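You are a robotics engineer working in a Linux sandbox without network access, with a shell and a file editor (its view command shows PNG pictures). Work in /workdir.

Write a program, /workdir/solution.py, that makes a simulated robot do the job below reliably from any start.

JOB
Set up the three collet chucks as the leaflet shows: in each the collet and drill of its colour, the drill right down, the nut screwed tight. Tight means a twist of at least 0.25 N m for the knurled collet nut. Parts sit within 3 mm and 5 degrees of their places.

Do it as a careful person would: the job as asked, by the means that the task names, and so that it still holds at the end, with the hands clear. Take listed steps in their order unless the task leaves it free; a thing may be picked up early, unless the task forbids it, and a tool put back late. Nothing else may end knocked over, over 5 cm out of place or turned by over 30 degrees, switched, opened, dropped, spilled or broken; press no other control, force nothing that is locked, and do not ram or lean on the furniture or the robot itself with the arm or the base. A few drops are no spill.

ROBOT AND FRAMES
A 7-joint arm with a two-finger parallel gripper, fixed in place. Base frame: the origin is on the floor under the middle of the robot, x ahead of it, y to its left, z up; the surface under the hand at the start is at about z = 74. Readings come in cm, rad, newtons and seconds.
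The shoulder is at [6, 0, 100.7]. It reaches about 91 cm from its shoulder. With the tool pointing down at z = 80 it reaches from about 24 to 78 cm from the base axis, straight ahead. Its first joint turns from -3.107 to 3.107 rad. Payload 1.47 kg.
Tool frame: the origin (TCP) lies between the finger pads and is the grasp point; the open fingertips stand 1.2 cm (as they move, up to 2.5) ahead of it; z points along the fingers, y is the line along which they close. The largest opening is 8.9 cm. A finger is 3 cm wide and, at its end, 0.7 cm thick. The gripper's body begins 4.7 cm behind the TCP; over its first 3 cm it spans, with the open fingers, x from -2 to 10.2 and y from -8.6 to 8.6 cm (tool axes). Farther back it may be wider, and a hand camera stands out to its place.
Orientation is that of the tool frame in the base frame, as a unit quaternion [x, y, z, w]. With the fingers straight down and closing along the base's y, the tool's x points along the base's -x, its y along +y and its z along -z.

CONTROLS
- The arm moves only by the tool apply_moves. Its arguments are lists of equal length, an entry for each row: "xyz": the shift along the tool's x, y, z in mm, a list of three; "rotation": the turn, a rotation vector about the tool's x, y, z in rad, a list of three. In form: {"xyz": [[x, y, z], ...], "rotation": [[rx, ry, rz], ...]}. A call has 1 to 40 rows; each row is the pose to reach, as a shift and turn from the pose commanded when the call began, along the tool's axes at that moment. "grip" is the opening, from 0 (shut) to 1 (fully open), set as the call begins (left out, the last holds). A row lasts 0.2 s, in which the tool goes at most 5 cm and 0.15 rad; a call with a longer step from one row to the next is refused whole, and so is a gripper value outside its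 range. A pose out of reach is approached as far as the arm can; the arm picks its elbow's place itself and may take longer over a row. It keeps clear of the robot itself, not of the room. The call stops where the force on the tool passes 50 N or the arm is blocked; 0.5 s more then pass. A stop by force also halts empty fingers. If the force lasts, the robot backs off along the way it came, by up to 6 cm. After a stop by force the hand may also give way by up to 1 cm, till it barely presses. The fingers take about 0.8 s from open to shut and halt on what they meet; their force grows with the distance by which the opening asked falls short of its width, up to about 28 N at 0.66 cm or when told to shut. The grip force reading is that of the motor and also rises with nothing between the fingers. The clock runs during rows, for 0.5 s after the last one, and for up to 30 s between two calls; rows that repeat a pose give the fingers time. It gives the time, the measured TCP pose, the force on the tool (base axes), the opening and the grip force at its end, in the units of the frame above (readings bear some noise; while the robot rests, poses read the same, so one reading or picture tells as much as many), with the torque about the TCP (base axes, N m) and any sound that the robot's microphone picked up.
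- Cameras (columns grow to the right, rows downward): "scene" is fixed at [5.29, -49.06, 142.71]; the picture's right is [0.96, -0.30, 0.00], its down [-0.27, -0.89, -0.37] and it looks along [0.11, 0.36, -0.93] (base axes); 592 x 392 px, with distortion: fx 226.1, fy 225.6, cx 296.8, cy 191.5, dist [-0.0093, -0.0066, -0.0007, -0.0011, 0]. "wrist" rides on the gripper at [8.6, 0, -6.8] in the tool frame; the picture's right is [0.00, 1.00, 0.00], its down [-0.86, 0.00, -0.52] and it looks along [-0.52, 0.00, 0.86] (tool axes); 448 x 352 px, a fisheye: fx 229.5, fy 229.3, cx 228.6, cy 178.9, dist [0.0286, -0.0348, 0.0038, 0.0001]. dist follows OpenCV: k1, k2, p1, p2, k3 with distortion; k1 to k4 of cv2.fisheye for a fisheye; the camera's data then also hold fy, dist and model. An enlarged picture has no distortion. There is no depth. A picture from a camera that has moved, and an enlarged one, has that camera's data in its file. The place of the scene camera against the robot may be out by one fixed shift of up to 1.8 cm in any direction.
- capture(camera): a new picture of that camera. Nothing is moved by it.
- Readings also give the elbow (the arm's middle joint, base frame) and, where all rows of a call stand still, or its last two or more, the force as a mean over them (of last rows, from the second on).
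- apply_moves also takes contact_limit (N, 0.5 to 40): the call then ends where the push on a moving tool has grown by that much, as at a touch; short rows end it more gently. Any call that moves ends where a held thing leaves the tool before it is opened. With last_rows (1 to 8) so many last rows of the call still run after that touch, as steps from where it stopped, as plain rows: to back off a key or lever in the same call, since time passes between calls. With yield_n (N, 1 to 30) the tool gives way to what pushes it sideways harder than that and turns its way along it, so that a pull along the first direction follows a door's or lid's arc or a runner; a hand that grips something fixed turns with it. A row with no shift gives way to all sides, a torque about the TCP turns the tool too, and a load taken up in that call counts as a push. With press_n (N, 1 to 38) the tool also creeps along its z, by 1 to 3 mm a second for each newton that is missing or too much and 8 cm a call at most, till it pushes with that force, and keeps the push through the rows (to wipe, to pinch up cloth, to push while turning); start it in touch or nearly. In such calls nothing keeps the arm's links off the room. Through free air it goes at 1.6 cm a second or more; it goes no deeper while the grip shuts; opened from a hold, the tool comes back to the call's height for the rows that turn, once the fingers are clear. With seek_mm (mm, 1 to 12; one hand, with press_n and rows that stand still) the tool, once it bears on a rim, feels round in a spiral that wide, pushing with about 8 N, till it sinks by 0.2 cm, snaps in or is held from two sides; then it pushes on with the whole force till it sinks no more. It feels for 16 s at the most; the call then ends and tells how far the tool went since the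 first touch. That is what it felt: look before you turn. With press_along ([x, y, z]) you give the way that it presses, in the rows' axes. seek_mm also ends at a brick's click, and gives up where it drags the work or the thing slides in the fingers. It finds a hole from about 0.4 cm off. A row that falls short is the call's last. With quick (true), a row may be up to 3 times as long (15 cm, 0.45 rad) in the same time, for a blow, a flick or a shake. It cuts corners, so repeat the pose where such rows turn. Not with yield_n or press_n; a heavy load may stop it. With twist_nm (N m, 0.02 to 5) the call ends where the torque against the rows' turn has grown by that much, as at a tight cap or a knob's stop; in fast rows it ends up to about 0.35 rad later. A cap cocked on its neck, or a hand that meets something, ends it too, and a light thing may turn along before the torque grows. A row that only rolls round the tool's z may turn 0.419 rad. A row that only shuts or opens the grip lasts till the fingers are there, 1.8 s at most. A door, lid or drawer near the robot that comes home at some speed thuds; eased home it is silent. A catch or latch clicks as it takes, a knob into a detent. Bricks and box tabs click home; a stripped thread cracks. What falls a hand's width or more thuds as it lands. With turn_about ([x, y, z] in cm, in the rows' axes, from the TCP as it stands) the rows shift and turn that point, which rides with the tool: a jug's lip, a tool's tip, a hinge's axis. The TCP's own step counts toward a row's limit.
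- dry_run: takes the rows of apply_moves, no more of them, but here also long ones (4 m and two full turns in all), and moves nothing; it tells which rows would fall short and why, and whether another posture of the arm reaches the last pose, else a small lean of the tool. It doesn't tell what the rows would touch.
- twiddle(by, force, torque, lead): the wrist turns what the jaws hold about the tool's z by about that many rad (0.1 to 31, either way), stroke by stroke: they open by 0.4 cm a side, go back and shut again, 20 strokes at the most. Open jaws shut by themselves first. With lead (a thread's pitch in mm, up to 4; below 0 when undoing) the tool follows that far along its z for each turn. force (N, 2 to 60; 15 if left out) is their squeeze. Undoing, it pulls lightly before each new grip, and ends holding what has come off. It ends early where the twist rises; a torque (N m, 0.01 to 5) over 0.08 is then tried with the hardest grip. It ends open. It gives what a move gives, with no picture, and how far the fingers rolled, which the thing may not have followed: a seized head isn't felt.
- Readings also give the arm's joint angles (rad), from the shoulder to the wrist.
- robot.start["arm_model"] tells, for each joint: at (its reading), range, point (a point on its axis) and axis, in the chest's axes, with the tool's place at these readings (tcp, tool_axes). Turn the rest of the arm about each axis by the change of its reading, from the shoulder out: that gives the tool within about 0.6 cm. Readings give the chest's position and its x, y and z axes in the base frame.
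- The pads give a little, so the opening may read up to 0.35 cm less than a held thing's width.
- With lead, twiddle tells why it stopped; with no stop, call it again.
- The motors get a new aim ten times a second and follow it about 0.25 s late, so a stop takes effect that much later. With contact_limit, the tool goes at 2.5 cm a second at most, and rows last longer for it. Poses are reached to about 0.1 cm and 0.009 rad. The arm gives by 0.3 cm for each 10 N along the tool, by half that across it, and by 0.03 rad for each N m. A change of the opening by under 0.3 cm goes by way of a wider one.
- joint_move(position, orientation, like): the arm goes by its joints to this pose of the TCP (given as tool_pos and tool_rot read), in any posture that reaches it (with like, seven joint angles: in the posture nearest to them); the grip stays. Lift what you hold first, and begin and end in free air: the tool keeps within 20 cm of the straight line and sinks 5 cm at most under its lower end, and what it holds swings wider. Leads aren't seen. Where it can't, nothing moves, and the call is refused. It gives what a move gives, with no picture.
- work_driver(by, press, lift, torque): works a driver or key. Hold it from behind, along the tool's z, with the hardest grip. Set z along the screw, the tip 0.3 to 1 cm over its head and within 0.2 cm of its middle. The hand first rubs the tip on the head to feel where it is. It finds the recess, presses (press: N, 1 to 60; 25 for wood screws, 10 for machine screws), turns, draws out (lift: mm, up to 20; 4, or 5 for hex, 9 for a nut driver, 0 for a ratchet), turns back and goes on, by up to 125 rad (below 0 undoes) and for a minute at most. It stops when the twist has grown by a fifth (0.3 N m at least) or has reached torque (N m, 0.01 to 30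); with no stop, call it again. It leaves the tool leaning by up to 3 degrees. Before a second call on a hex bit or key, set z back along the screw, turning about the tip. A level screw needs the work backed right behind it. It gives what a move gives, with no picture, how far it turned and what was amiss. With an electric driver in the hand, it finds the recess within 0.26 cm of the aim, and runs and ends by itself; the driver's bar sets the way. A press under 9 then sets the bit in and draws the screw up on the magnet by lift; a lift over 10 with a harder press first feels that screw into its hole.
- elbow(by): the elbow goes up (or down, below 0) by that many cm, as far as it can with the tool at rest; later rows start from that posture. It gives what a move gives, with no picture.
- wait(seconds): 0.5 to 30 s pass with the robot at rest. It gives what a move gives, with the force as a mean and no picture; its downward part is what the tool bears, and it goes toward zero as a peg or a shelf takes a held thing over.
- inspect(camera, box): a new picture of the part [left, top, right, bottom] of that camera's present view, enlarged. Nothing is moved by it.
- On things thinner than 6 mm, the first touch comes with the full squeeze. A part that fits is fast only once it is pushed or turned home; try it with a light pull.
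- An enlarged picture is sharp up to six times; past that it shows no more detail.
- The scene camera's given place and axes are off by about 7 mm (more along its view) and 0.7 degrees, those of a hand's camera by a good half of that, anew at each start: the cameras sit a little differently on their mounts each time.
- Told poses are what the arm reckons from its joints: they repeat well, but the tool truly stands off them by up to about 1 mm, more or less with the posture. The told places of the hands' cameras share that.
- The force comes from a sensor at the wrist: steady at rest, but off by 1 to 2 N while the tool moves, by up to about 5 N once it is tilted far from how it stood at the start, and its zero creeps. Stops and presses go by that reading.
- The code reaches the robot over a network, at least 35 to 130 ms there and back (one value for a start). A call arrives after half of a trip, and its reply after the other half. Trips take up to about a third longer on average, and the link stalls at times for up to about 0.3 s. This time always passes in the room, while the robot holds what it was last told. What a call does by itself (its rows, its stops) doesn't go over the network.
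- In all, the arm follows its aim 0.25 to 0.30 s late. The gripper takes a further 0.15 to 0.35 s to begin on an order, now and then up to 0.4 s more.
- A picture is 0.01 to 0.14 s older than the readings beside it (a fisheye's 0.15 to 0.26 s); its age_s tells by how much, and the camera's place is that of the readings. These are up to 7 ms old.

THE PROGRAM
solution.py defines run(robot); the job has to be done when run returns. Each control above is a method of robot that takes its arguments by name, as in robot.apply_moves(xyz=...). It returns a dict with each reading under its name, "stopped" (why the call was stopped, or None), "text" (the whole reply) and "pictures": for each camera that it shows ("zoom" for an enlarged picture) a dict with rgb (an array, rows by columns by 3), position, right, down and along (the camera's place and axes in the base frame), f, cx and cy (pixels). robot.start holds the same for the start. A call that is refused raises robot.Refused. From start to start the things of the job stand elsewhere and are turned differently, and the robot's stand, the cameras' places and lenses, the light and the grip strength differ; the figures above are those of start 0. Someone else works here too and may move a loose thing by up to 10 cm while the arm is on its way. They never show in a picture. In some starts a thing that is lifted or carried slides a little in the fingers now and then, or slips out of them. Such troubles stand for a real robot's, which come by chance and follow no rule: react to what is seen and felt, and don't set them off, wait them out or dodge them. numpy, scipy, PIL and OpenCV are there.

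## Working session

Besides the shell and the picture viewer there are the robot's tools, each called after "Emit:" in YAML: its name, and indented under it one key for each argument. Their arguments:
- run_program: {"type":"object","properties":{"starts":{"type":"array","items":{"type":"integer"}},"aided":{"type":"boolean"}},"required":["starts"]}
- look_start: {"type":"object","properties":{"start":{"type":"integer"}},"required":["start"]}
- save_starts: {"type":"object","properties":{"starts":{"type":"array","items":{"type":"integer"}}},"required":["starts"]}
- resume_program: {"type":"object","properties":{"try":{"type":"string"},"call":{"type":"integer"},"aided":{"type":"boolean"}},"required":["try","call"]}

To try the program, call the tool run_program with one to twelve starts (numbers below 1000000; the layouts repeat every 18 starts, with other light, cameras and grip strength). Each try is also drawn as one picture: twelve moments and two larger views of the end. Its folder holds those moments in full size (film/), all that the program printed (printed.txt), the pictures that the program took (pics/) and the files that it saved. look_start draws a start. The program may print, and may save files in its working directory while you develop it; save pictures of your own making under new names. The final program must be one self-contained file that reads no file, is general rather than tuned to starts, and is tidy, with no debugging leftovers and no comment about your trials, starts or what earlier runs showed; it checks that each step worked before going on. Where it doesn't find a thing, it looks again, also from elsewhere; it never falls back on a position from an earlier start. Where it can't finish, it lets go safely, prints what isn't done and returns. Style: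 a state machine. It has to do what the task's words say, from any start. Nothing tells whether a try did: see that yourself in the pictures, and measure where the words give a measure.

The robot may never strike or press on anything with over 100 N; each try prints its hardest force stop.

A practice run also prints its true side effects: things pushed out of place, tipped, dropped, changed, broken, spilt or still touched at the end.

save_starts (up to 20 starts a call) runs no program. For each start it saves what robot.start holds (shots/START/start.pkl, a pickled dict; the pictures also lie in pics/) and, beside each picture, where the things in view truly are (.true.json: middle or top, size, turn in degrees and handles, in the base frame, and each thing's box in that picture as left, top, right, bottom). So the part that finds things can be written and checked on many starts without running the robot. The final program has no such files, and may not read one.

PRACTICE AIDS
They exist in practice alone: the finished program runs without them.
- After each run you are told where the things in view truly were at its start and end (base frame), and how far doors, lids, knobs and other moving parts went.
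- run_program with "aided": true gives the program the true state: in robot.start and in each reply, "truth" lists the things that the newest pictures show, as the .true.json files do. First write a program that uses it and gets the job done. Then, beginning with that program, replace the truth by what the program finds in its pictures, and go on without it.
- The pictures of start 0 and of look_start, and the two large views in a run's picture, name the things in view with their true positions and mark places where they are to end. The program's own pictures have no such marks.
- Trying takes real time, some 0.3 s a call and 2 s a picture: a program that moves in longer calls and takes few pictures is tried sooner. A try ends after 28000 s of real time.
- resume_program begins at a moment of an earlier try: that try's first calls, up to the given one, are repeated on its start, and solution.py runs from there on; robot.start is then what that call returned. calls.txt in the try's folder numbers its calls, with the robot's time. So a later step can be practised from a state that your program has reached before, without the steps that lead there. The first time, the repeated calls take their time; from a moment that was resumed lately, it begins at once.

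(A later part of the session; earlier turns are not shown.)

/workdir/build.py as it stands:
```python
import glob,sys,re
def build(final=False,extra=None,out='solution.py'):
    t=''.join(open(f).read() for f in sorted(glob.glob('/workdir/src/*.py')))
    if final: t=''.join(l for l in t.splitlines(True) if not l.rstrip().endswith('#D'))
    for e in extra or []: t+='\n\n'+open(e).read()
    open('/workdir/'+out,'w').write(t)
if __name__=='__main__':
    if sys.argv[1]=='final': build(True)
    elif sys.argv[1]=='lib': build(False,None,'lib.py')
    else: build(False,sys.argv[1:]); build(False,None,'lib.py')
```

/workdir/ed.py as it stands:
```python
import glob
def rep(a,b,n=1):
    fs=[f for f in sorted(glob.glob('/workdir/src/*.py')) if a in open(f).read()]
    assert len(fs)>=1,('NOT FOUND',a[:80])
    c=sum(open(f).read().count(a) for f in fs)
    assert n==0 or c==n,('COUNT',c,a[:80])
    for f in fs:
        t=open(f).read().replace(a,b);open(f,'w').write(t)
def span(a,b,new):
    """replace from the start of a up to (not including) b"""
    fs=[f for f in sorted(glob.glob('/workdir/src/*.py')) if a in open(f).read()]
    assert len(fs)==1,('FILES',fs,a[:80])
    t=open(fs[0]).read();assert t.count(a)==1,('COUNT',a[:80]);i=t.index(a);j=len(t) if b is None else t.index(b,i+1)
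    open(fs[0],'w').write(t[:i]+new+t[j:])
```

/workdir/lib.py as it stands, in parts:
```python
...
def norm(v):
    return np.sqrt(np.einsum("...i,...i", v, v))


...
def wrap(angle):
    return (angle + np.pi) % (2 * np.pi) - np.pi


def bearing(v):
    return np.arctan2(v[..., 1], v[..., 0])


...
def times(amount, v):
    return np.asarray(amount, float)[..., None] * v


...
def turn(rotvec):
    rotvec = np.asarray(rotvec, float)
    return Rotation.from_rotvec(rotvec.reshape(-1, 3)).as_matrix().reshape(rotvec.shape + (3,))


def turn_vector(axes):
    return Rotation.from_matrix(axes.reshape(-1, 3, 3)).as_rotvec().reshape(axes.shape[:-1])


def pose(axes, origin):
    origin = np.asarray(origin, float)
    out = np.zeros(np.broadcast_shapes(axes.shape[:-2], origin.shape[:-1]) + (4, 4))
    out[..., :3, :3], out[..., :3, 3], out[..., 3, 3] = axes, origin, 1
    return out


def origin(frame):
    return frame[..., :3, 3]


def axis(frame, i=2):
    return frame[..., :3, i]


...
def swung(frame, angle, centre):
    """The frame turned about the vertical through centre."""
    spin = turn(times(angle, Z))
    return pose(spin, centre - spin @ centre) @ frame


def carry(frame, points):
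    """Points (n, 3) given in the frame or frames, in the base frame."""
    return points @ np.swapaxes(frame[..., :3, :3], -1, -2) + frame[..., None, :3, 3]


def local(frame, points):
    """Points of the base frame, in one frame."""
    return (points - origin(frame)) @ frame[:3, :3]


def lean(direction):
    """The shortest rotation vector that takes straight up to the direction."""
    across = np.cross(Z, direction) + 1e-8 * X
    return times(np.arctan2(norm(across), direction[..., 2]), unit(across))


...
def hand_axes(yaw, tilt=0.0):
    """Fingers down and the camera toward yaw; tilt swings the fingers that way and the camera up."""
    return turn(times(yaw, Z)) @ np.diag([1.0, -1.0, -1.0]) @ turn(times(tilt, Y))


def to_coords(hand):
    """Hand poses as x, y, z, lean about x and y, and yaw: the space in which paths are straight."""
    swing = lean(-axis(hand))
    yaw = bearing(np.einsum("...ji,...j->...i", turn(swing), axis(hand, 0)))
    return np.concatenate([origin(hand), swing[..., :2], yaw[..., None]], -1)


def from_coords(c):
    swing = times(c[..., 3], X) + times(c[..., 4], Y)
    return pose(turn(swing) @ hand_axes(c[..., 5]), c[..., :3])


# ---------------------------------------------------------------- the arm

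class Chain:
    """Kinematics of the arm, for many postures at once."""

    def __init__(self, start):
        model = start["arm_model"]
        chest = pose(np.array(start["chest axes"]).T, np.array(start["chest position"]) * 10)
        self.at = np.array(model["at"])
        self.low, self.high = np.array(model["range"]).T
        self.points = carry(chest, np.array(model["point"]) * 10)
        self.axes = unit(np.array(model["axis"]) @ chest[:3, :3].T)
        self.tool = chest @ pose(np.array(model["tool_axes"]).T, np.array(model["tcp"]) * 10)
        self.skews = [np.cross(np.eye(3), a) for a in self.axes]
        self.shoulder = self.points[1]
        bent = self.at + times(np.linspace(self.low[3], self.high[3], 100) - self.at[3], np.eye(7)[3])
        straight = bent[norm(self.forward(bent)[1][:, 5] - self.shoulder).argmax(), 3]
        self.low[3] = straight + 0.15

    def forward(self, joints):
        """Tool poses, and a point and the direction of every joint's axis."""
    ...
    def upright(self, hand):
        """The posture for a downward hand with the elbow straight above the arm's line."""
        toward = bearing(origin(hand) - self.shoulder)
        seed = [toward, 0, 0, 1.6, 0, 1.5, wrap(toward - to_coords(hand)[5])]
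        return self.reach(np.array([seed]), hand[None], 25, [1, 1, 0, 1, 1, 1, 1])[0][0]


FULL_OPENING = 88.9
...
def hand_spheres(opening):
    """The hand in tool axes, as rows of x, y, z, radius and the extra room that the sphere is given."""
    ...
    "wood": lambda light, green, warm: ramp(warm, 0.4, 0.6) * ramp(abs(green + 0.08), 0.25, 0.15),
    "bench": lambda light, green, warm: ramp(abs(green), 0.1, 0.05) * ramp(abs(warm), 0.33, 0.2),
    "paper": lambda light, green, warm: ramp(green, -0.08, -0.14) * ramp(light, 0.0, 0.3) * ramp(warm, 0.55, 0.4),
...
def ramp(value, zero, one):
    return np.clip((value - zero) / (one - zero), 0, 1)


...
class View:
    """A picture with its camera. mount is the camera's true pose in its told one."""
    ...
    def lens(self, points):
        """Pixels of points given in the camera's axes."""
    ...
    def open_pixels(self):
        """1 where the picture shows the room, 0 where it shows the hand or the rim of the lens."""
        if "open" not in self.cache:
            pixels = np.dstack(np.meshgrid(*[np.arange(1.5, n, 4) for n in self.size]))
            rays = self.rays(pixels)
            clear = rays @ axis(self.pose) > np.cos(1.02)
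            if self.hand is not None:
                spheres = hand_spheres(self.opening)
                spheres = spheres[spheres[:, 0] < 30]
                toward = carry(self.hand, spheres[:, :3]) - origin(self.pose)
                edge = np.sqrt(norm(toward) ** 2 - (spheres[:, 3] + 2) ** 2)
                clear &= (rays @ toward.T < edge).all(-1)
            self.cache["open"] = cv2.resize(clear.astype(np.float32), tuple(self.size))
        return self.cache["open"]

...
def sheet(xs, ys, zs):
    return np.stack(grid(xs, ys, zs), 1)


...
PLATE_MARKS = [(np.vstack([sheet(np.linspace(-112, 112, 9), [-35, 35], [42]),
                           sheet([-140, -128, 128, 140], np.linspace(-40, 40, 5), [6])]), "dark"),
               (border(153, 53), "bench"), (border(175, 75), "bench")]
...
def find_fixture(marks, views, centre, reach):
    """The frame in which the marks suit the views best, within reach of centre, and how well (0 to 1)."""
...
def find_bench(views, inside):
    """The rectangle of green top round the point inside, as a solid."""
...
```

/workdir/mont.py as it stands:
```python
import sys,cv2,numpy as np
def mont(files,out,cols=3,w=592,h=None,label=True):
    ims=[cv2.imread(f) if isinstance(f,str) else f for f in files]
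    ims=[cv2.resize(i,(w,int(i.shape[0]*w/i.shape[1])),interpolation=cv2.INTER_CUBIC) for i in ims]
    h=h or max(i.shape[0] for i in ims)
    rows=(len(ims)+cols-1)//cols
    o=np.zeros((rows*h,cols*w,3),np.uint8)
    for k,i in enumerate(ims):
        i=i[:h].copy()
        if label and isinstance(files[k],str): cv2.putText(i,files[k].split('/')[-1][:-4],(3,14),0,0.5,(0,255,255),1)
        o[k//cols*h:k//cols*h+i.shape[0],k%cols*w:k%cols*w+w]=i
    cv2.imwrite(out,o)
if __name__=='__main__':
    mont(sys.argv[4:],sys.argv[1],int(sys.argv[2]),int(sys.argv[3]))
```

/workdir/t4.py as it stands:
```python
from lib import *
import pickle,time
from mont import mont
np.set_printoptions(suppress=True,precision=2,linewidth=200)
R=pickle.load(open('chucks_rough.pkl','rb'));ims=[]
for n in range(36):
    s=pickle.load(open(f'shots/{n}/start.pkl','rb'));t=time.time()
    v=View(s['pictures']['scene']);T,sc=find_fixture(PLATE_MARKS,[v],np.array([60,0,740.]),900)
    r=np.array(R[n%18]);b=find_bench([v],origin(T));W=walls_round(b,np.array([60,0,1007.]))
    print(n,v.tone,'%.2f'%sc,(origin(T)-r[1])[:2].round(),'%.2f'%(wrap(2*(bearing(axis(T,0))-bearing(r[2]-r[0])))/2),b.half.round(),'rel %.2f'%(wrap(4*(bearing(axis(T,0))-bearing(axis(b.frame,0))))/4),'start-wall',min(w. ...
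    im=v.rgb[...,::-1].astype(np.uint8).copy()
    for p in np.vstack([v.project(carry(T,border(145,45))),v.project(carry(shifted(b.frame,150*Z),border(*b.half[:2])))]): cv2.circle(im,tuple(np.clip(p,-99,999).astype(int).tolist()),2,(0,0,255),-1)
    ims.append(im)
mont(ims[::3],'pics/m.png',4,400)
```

View /workdir/pics/m.png

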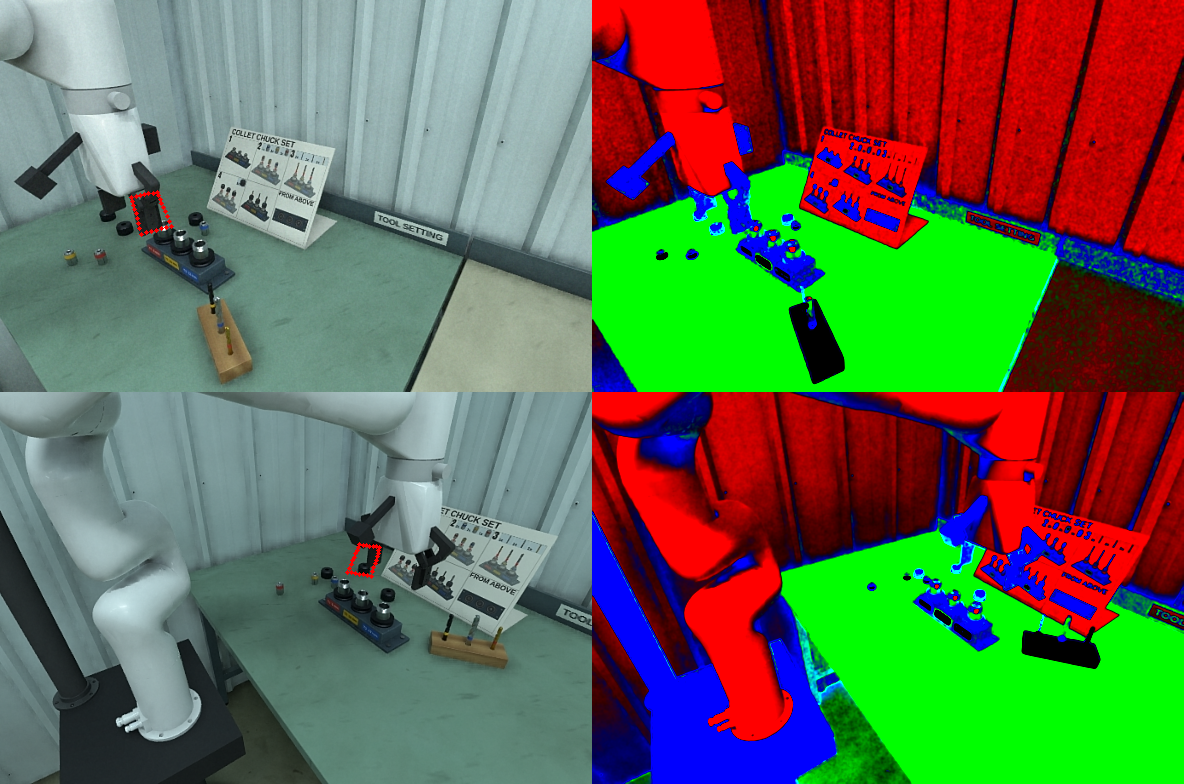

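```bash
cd /workdir && python3 - <<'EOF'
from ed import *
span('    "bench": lambda','    "black"','''    "bench": lambda light, green, warm: (ramp(abs(green), 0.1, 0.05) * ramp(abs(warm), 0.33, 0.2)
                                         * ramp(light, -1.2, -0.9)),
    "paper": lambda light, green, warm: ramp(green, -0.08, -0.14) * ramp(light, 0.0, 0.3) * ramp(warm, 0.55, 0.4),
    "plate": lambda light, green, warm: ramp(green, -0.06, -0.12) * ramp(light, 0.1, -0.15) * ramp(warm, 0.05, -0.1),
    "dark": lambda light, green, warm: (np.maximum(ramp(green, -0.06, -0.12), ramp(light, -0.9, -1.2))
                                        * ramp(light, 0.1, -0.2) * ramp(abs(warm), 0.65, 0.45)),
''')
rep('np.linspace(-40, 40, 5), [6])]), "dark"),','np.linspace(-40, 40, 5), [6])]), "plate"),\n               (sheet([-100, -55, -22, 22, 55, 100], [-15, 15], [60]), "dark"),')
span("            clear = rays @ axis(self.pose) >","            self.cache[\"open\"] =","""            clear = rays @ axis(self.pose) > np.cos(1.02)
            if self.hand is not None:
                spheres = hand_spheres(self.opening)
                toward = carry(self.hand, spheres[:, :3]) - origin(self.pose)
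                apart = norm(toward) > spheres[:, 3] + 35
                edge = norm(toward) ** 2 - (spheres[:, 3] + 0.02 * norm(toward)) ** 2
                clear &= (rays @ toward[apart].T < np.sqrt(edge[apart])).all(-1)
""")
t=open('t4.py').read()
t=t.replace("v=View(s['pictures']['scene']);T,sc=find_fixture(PLATE_MARKS,[v],","H=pose(Rotation.from_quat(s['tool_rot']).as_matrix(),np.array(s['tool_pos'])*10);v=View(s['pictures']['scene'],hand=H);w=View(s['pictures']['wrist'],hand=H);T0,s0=find_fixture(PLATE_MARKS,[v],np.array([60,0,740.]),900);T,sc=find_fixture(PLATE_MARKS,[v,w],").replace("find_bench([v]","find_bench([v,w]").replace("n,v.tone,","n,w.tone,'%.2f %d'%(s0,norm(origin(T0)-origin(T))),")
open('t4.py','w').write(t)
EOF
python3 build.py lib; python3 t4.py
```

```text
0 [ 4.5   0.2  -0.08] 0.75 6 0.75 [ 2. -3.] -0.05 [485. 440. 150.] rel -0.01 start-wall 149.0 plate-wall [503, 367, 601] sh 378 0.7
1 [ 4.68  0.22 -0.12] 0.66 7 0.71 [-4. -3.] -0.04 [422. 610. 150.] rel -0.05 start-wall 581.0 plate-wall [479, 617, 602] sh 401 0.8
2 [ 4.6   0.23 -0.18] 0.79 3 0.79 [-4.  1.] -0.01 [603. 430. 150.] rel 0.02 start-wall 580.0 plate-wall [477, 614, 591] sh 422 0.7
3 [ 4.69  0.22 -0.16] 0.69 16 0.72 [-8. -5.] 0.05 [607. 426. 150.] rel 0.09 start-wall 521.0 plate-wall [494, 607, 607] sh 443 0.7
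4 [ 4.41  0.19 -0.18] 0.81 0 0.83 [-1.  3.] 0.00 [592. 413. 150.] rel 0.05 start-wall 141.0 plate-wall [451, 579, 603] sh 390 0.7
5 [ 4.61  0.22 -0.23] 0.77 7 0.76 [-12.  -8.] 0.00 [564. 439. 150.] rel -0.06 start-wall 490.0 plate-wall [505, 525, 601] sh 352 0.7
6 [ 4.6   0.22 -0.25] 0.75 15 0.73 [-16.  -8.] -0.01 [552. 440. 150.] rel -0.03 start-wall 415.0 plate-wall [513, 478, 625] sh 419 0.7
7 [ 4.64  0.2  -0.22] 0.70 2 0.75 [6. 7.] -0.01 [380. 611. 150.] rel -0.01 start-wall 527.0 plate-wall [390, 623, 597] sh 594 0.6
8 [ 4.22  0.23 -0.26] 0.65 22 0.66 [10. 28.] -0.02 [602. 442. 150.] rel 0.06 start-wall 534.0 plate-wall [504, 608, 596] sh 540 0.5
9 [ 4.85  0.2  -0.19] 0.69 4 0.71 [-9. -4.] 0.03 [608. 443. 150.] rel 0.04 start-wall 558.0 plate-wall [508, 610, 604] sh 441 0.6
10 [ 4.55  0.23 -0.25] 0.69 6 0.66 [-3.  0.] -0.05 [629. 451. 150.] rel 0.05 start-wall 553.0 plate-wall [525, 613, 644] sh 505 0.7
11 [ 4.68  0.22 -0.09] 0.76 13 0.75 [-0. -6.] -0.00 [589. 423. 150.] rel 0.01 start-wall 357.0 plate-wall [479, 572, 604] sh 470 0.6
12 [ 4.71  0.2  -0.25] 0.80 0 0.76 [-6. -2.] 0.00 [511. 428. 150.] rel -0.01 start-wall 201.0 plate-wall [478, 409, 611] sh 374 0.6
13 [ 4.65  0.22 -0.23] 0.68 3 0.70 [-4.  6.] -0.05 [453. 595. 150.] rel -0.08 start-wall 466.0 plate-wall [530, 603, 586] sh 460 0.6
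14 [ 4.34  0.22 -0.11] 0.63 10 0.64 [ 3. -8.] -0.08 [425. 569. 150.] rel 0.01 start-wall 173.0 plate-wall [482, 531, 606] sh 513 0.7
15 [ 4.65  0.21 -0.26] 0.63 13 0.68 [-1. -9.] -0.05 [606. 444. 150.] rel -0.02 start-wall 383.0 plate-wall [513, 597, 614] sh 596 0.7
16 [ 4.73  0.21 -0.33] 0.67 5 0.64 [4. 5.] -0.06 [600. 456. 150.] rel -0.03 start-wall 307.0 plate-wall [542, 572, 626] sh 443 0.7
17 [ 4.75  0.22 -0.09] 0.66 0 0.72 [-4.  6.] -0.02 [611. 431. 150.] rel -0.01 start-wall 568.0 plate-wall [495, 608, 612] sh 587 0.6
18 [ 4.55  0.24 -0.36] 0.79 8 0.76 [ 5. -3.] -0.04 [608. 445. 150.] rel -0.03 start-wall 542.0 plate-wall [509, 613, 601] sh 358 0.6
19 [ 4.57  0.2  -0.25] 0.71 11 0.72 [-12.   2.] -0.00 [584. 469. 150.] rel 0.11 start-wall 325.0 plate-wall [547, 531, 636] sh 508 0.7
20 [ 4.81  0.22 -0.14] 0.79 1 0.79 [ 2. -0.] -0.03 [612. 467. 150.] rel 0.00 start-wall 534.0 plate-wall [550, 609, 613] sh 447 0.6
21 [ 4.79  0.22 -0.19] 0.66 32 0.71 [ 3. -6.] 0.01 [445. 600. 150.] rel -0.00 start-wall 582.0 plate-wall [532, 607, 592] sh 399 0.6
22 [ 4.48  0.21 -0.2 ] 0.78 2 0.75 [-16.  22.] -0.00 [575. 417. 150.] rel -0.00 start-wall 304.0 plate-wall [483, 545, 604] sh 369 0.5
23 [ 4.46  0.24 -0.17] 0.76 1 0.75 [-14. -21.] -0.00 [577. 444. 150.] rel 0.01 start-wall 459.0 plate-wall [520, 544, 608] sh 393 0.5
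24 [ 4.82  0.21 -0.17] 0.79 2 0.76 [-21.  -8.] -0.03 [590. 483. 150.] rel -0.07 start-wall 557.0 plate-wall [587, 589, 590] sh 370 0.6
25 [ 4.5   0.21 -0.15] 0.64 28 0.66 [ 4. 15.] 0.03 [612. 475. 150.] rel 0.09 start-wall 434.0 plate-wall [572, 622, 602] sh 563 0.6
26 [ 4.59  0.22 -0.29] 0.66 13 0.66 [ 5. 26.] -0.04 [409. 615. 150.] rel -0.14 start-wall 604.0 plate-wall [437, 644, 585] sh 426 0.7
27 [ 4.44  0.21 -0.21] 0.64 5 0.63 [-35.   6.] 0.06 [598. 476. 150.] rel 0.12 start-wall 246.0 plate-wall [571, 575, 621] sh 494 0.7
28 [ 4.56  0.21 -0.21] 0.71 2 0.73 [-11. -26.] -0.05 [597. 465. 150.] rel 0.08 start-wall 333.0 plate-wall [545, 579, 614] sh 468 0.6
29 [ 4.45  0.25 -0.06] 0.70 16 0.77 [3. 1.] -0.01 [568. 433. 150.] rel 0.00 start-wall 564.0 plate-wall [500, 535, 600] sh 473 0.5
30 [ 4.5   0.2  -0.21] 0.79 1 0.76 [-30.  10.] -0.01 [592. 444. 150.] rel -0.00 start-wall 507.0 plate-wall [532, 586, 597] sh 361 0.6
31 [ 4.71  0.23 -0.12] 0.73 1 0.73 [-5.  7.] -0.09 [596. 449. 150.] rel -0.03 start-wall 391.0 plate-wall [530, 590, 601] sh 527 0.6
32 [ 4.68  0.23 -0.24] 0.67 0 0.67 [ 3. -2.] -0.10 [603. 466. 150.] rel 0.05 start-wall 340.0 plate-wall [553, 590, 615] sh 561 0.6
33 [ 4.69  0.21 -0.17] 0.70 9 0.68 [-15. -20.] -0.05 [586. 409. 150.] rel 0.06 start-wall 322.0 plate-wall [430, 594, 577] sh 533 0.5
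34 [ 4.51  0.22 -0.24] 0.68 5 0.69 [13. 29.] -0.02 [614. 464. 150.] rel 0.03 start-wall 487.0 plate-wall [544, 604, 624] sh 481 0.6
35 [ 4.72  0.22 -0.22] 0.68 1 0.70 [15.  5.] 0.00 [427. 605. 150.] rel -0.03 start-wall 400.0 plate-wall [472, 613, 595] sh 595 0.7
```

```bash
cd /workdir && python3 - <<'EOF'
from ed import *
span("def to_coords(hand):",None,'''def to_coords(hand):
    """Hand poses as x, y, z, lean about x and y, and yaw from the outward direction.

    Paths are straight in these, so the wrist never turns through its stop."""
    swing = lean(-axis(hand))
    yaw = bearing(np.einsum("...ji,...j->...i", turn(swing), axis(hand, 0)))
    return np.concatenate([origin(hand), swing[..., :2], wrap(yaw - bearing(origin(hand)))[..., None]], -1)


def from_coords(c):
    swing = times(c[..., 3], X) + times(c[..., 4], Y)
    return pose(turn(swing) @ hand_axes(c[..., 5] + bearing(c)), c[..., :3])


def path_through(corners, pace, turn_pace, dwell=False):
    """Poses along the corners (corners, ..., 4, 4) after the first, at most pace and turn_pace apart."""
    coords = to_coords(np.array(corners))
    coords[..., 5] = np.unwrap(coords[..., 5], discont=5.9, axis=0)
    rows = []
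    for a, b in zip(coords, coords[1:]):
        fine = from_coords(np.linspace(a, b, 7))
        turns = norm(turn_vector(np.swapaxes(fine[1:, ..., :3, :3], -1, -2) @ fine[:-1, ..., :3, :3]))
        count = int(max(norm((b - a)[..., :3]).max() / pace, 6 * turns.max() / turn_pace)) + 1
        rows.append(np.linspace(a, b, count + 1)[0 if dwell and rows else 1:])
    return from_coords(np.concatenate(rows))


''')
rep("""        straight = bent[norm(self.forward(bent)[1][:, 5] - self.shoulder).argmax(), 3]
        self.low[3] = straight + 0.15
""","""        spans = norm(self.forward(bent)[1][:, 5] - self.shoulder)
        self.span, self.low[3] = spans.max(), bent[spans.argmax(), 3] + 0.15
        self.wrist = local(self.tool, self.points[5])

    def slack(self, hands):
        \"\"\"How far the arm is from full stretch at each hand pose.\"\"\"
        shoulder = np.einsum("...ij,...i->...j", hands[..., :3, :3], self.shoulder - origin(hands))
        return self.span - np.hypot(norm(shoulder[..., :2]) - norm(self.wrist[:2]), shoulder[..., 2] - self.wrist[2])
""")
rep("""        toward = bearing(origin(hand) - self.shoulder)
        seed = [toward, 0, 0, 1.6, 0, 1.5, wrap(toward - to_coords(hand)[5])]
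""","""        seed = [bearing(origin(hand) - self.shoulder), 0, 0, 1.6, 0, 1.5, -to_coords(hand)[5]]
""")
EOF
cat > src/25_arm.py <<'EOF'
# ---------------------------------------------------------------- driving the robot

class Arm:
    """Moves the hand through poses of the base frame and keeps the latest readings."""

    SCATTER = np.diag([0.45] * 3 + [0.003] * 3) ** 2

    def __init__(self, robot):
        self.robot, self.chain = robot, Chain(robot.start)
        self.read(robot.start)
        self.aim, self.doubt = self.hand, self.SCATTER

    def read(self, reply):
        self.hand = pose(Rotation.from_quat(reply["tool_rot"]).as_matrix(), np.array(reply["tool_pos"]) * 10)
        self.joints, self.opening = np.array(reply["joint angles"]), reply["width"] * 10
        self.force, self.torque = np.array(reply["contact_force"]), np.array(reply["torque"])
        self.stopped = reply["stopped"]

    def follow(self, poses, opening=None, **options):
        """Runs the poses as rows. True if none of them was stopped."""
        if opening is not None:
            options["grip"] = min(opening / FULL_OPENING, 1.0)
        for first in range(0, len(poses), 40):
            batch = np.array(poses[first:first + 40])
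            rows = np.linalg.inv(self.aim) @ batch
            self.read(self.robot.apply_moves(xyz=origin(rows).tolist(),
                                             rotation=turn_vector(rows[:, :3, :3]).tolist(), **options))
            self.reckon(batch[-1], bool(self.stopped) or "press_n" in options or "yield_n" in options)
            if self.stopped:
                return False
        return True

    def reckon(self, asked, diverted):
        """Rows count from the commanded pose, which is never told: it is filtered from the readings."""
        if diverted or norm(origin(asked) - origin(self.hand)) > 8:
            self.aim, self.doubt = self.hand, 4 * self.SCATTER
            return
        lever = np.eye(6)
        lever[:3, 3:] = np.cross(np.eye(3), origin(asked) - origin(self.aim)).T
        doubt = lever @ self.doubt @ lever.T + 0.02 * self.SCATTER
        gain = doubt @ np.linalg.inv(doubt + self.SCATTER * (1 + (norm(self.force) / 4) ** 2))
        miss = np.r_[origin(self.hand) - origin(asked), turn_vector(self.hand[:3, :3] @ asked[:3, :3].T)]
        shift, twist = (gain @ miss).reshape(2, 3)
        self.aim, self.doubt = pose(turn(twist) @ asked[:3, :3], origin(asked) + shift), doubt - gain @ doubt

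    def move(self, *corners, pace=45.0, **options):
        return self.follow(path_through([self.aim, *corners], pace, 0.14, dwell=True), **options)

    def feel(self, *corners, force=5.0):
        """Moves slowly, as far as a touch. True if nothing was touched."""
        return self.follow(path_through([self.aim, *corners], 4.5, 0.1), contact_limit=force)

    def grip(self, opening):
        return self.follow([self.aim], opening)

    def unwind(self, hand):
        """Goes to a pose in free air by the joints, ending with the elbow up."""
        self.read(self.robot.joint_move(position=(origin(hand) / 10).tolist(), like=self.chain.upright(hand).tolist(),
                                        orientation=Rotation.from_matrix(hand[:3, :3]).as_quat().tolist()))
        self.reckon(hand, True)


class Eyes:
    """The two cameras."""

    def __init__(self, robot, arm):
        self.robot, self.arm = robot, arm
        self.mount, self.tone = np.eye(4), None
        self.lens = self.wide()
        self.on_hand = np.linalg.inv(arm.hand) @ self.lens.told

    def overview(self):
        return View(self.robot.capture(camera="scene")["pictures"]["scene"], hand=self.arm.hand)

    def wide(self):
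        return self.from_hand(self.robot.capture(camera="wrist")["pictures"]["wrist"])

    def enlarged(self, box):
        return self.from_hand(self.robot.inspect(camera="wrist", box=[int(edge) for edge in box])["pictures"]["zoom"])

    def close_up(self, points, margin=12.0):
        """An enlarged picture of the points and of margin mm round them."""
        around = (np.atleast_2d(points)[:, None] + margin * np.vstack([np.eye(3), -np.eye(3)])).reshape(-1, 3)
        pixels = self.lens.lens(local(self.arm.hand @ self.on_hand @ self.mount, around))
        pixels = np.clip(pixels, 0, self.lens.size)
        half = np.maximum(np.ptp(pixels, axis=0) / 2, 38)
        middle = np.clip((pixels.min(0) + pixels.max(0)) / 2, half, self.lens.size - half)
        return self.enlarged([*(middle - half), *(middle + half)])

    def from_hand(self, picture):
        return View(picture, self.mount, self.arm.hand, self.arm.opening, self.tone)


EOF
cat > dev_collect.py <<'EOF'
import pickle
def run(robot):
    log=[]
    np.set_printoptions(suppress=True,precision=3,linewidth=200)
    arm=Arm(robot);truth={}
    orig=View.__init__
    def init(self,picture,mount=np.eye(4),hand=None,opening=FULL_OPENING,tone=None):
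        orig(self,picture,mount,hand,opening,tone);log.append(dict(tag=tag[0],pic=picture,hand=hand,w=opening,q=arm.joints))
    View.__init__=init;tag=['first']
    cap=robot.capture
    eyes=Eyes(robot,arm);views=[eyes.overview(),eyes.lens]
    T,sc=find_fixture(PLATE_MARKS,views,np.array([60,0,740.]),900)
    if axis(T,1)@(origin(T)-arm.chain.shoulder)<0:T=swung(T,np.pi,origin(T))
    sgn=-np.sign(arm.joints[6])
    def at(x,y,z,rel): return from_coords(np.r_[carry(T,np.array([[x,y,z]]))[0],0,0,rel])
    def go(H):
        arm.move(H);print(origin(arm.hand)-origin(H),origin(arm.aim)-origin(H),turn_vector(arm.hand[:3,:3]@H[:3,:3].T),arm.joints,arm.stopped)
    H=at(0,-130,360,2.6*sgn);arm.unwind(H);print(origin(arm.hand)-origin(H),turn_vector(arm.hand[:3,:3]@H[:3,:3].T),arm.joints,arm.chain.upright(H))
    tag[0]='scene';eyes.overview();tr=[]
    for x,y,rel in((0,-130,2.6*sgn),(-260,-90,2.6*sgn),(-100,-120,1.57*sgn),(260,-120,2.6*sgn),(100,-120,-1.57*sgn)):
        go(at(x,y,330,rel));tag[0]='wide';eyes.wide();tr.append(robot.wait(seconds=0.5).get('truth'));tag[0]='tile';eyes.enlarged([40,5,250,215]);eyes.enlarged([207,5,417,215])
    tag[0]='cal';c=origin(T)+96*Z
    for rel,tilt,off,dist in((-2.7,0,.4,220),(-1.6,.5,.15,200),(-1.57,0,.5,170),(-1.0,-.4,.1,200),(0,0,.3,280),(0,.5,.3,170),(1.0,-.4,.1,200),(1.57,0,.5,170),(1.6,.5,.15,200),(2.7,0,.3,300)):
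        R=hand_axes(bearing(c)+rel*sgn,tilt);H=pose(R,c-R@(origin(eyes.on_hand)+dist*np.array([-np.sin(off),0,np.cos(off)])))
        go(H);eyes.close_up(c+np.outer([-77,77],axis(T,0)),45)
    pickle.dump(dict(log=log,T=T,truth=tr),open('log.pkl','wb'))
EOF
python3 build.py dev_collect.py
```

```text
(no output)
```

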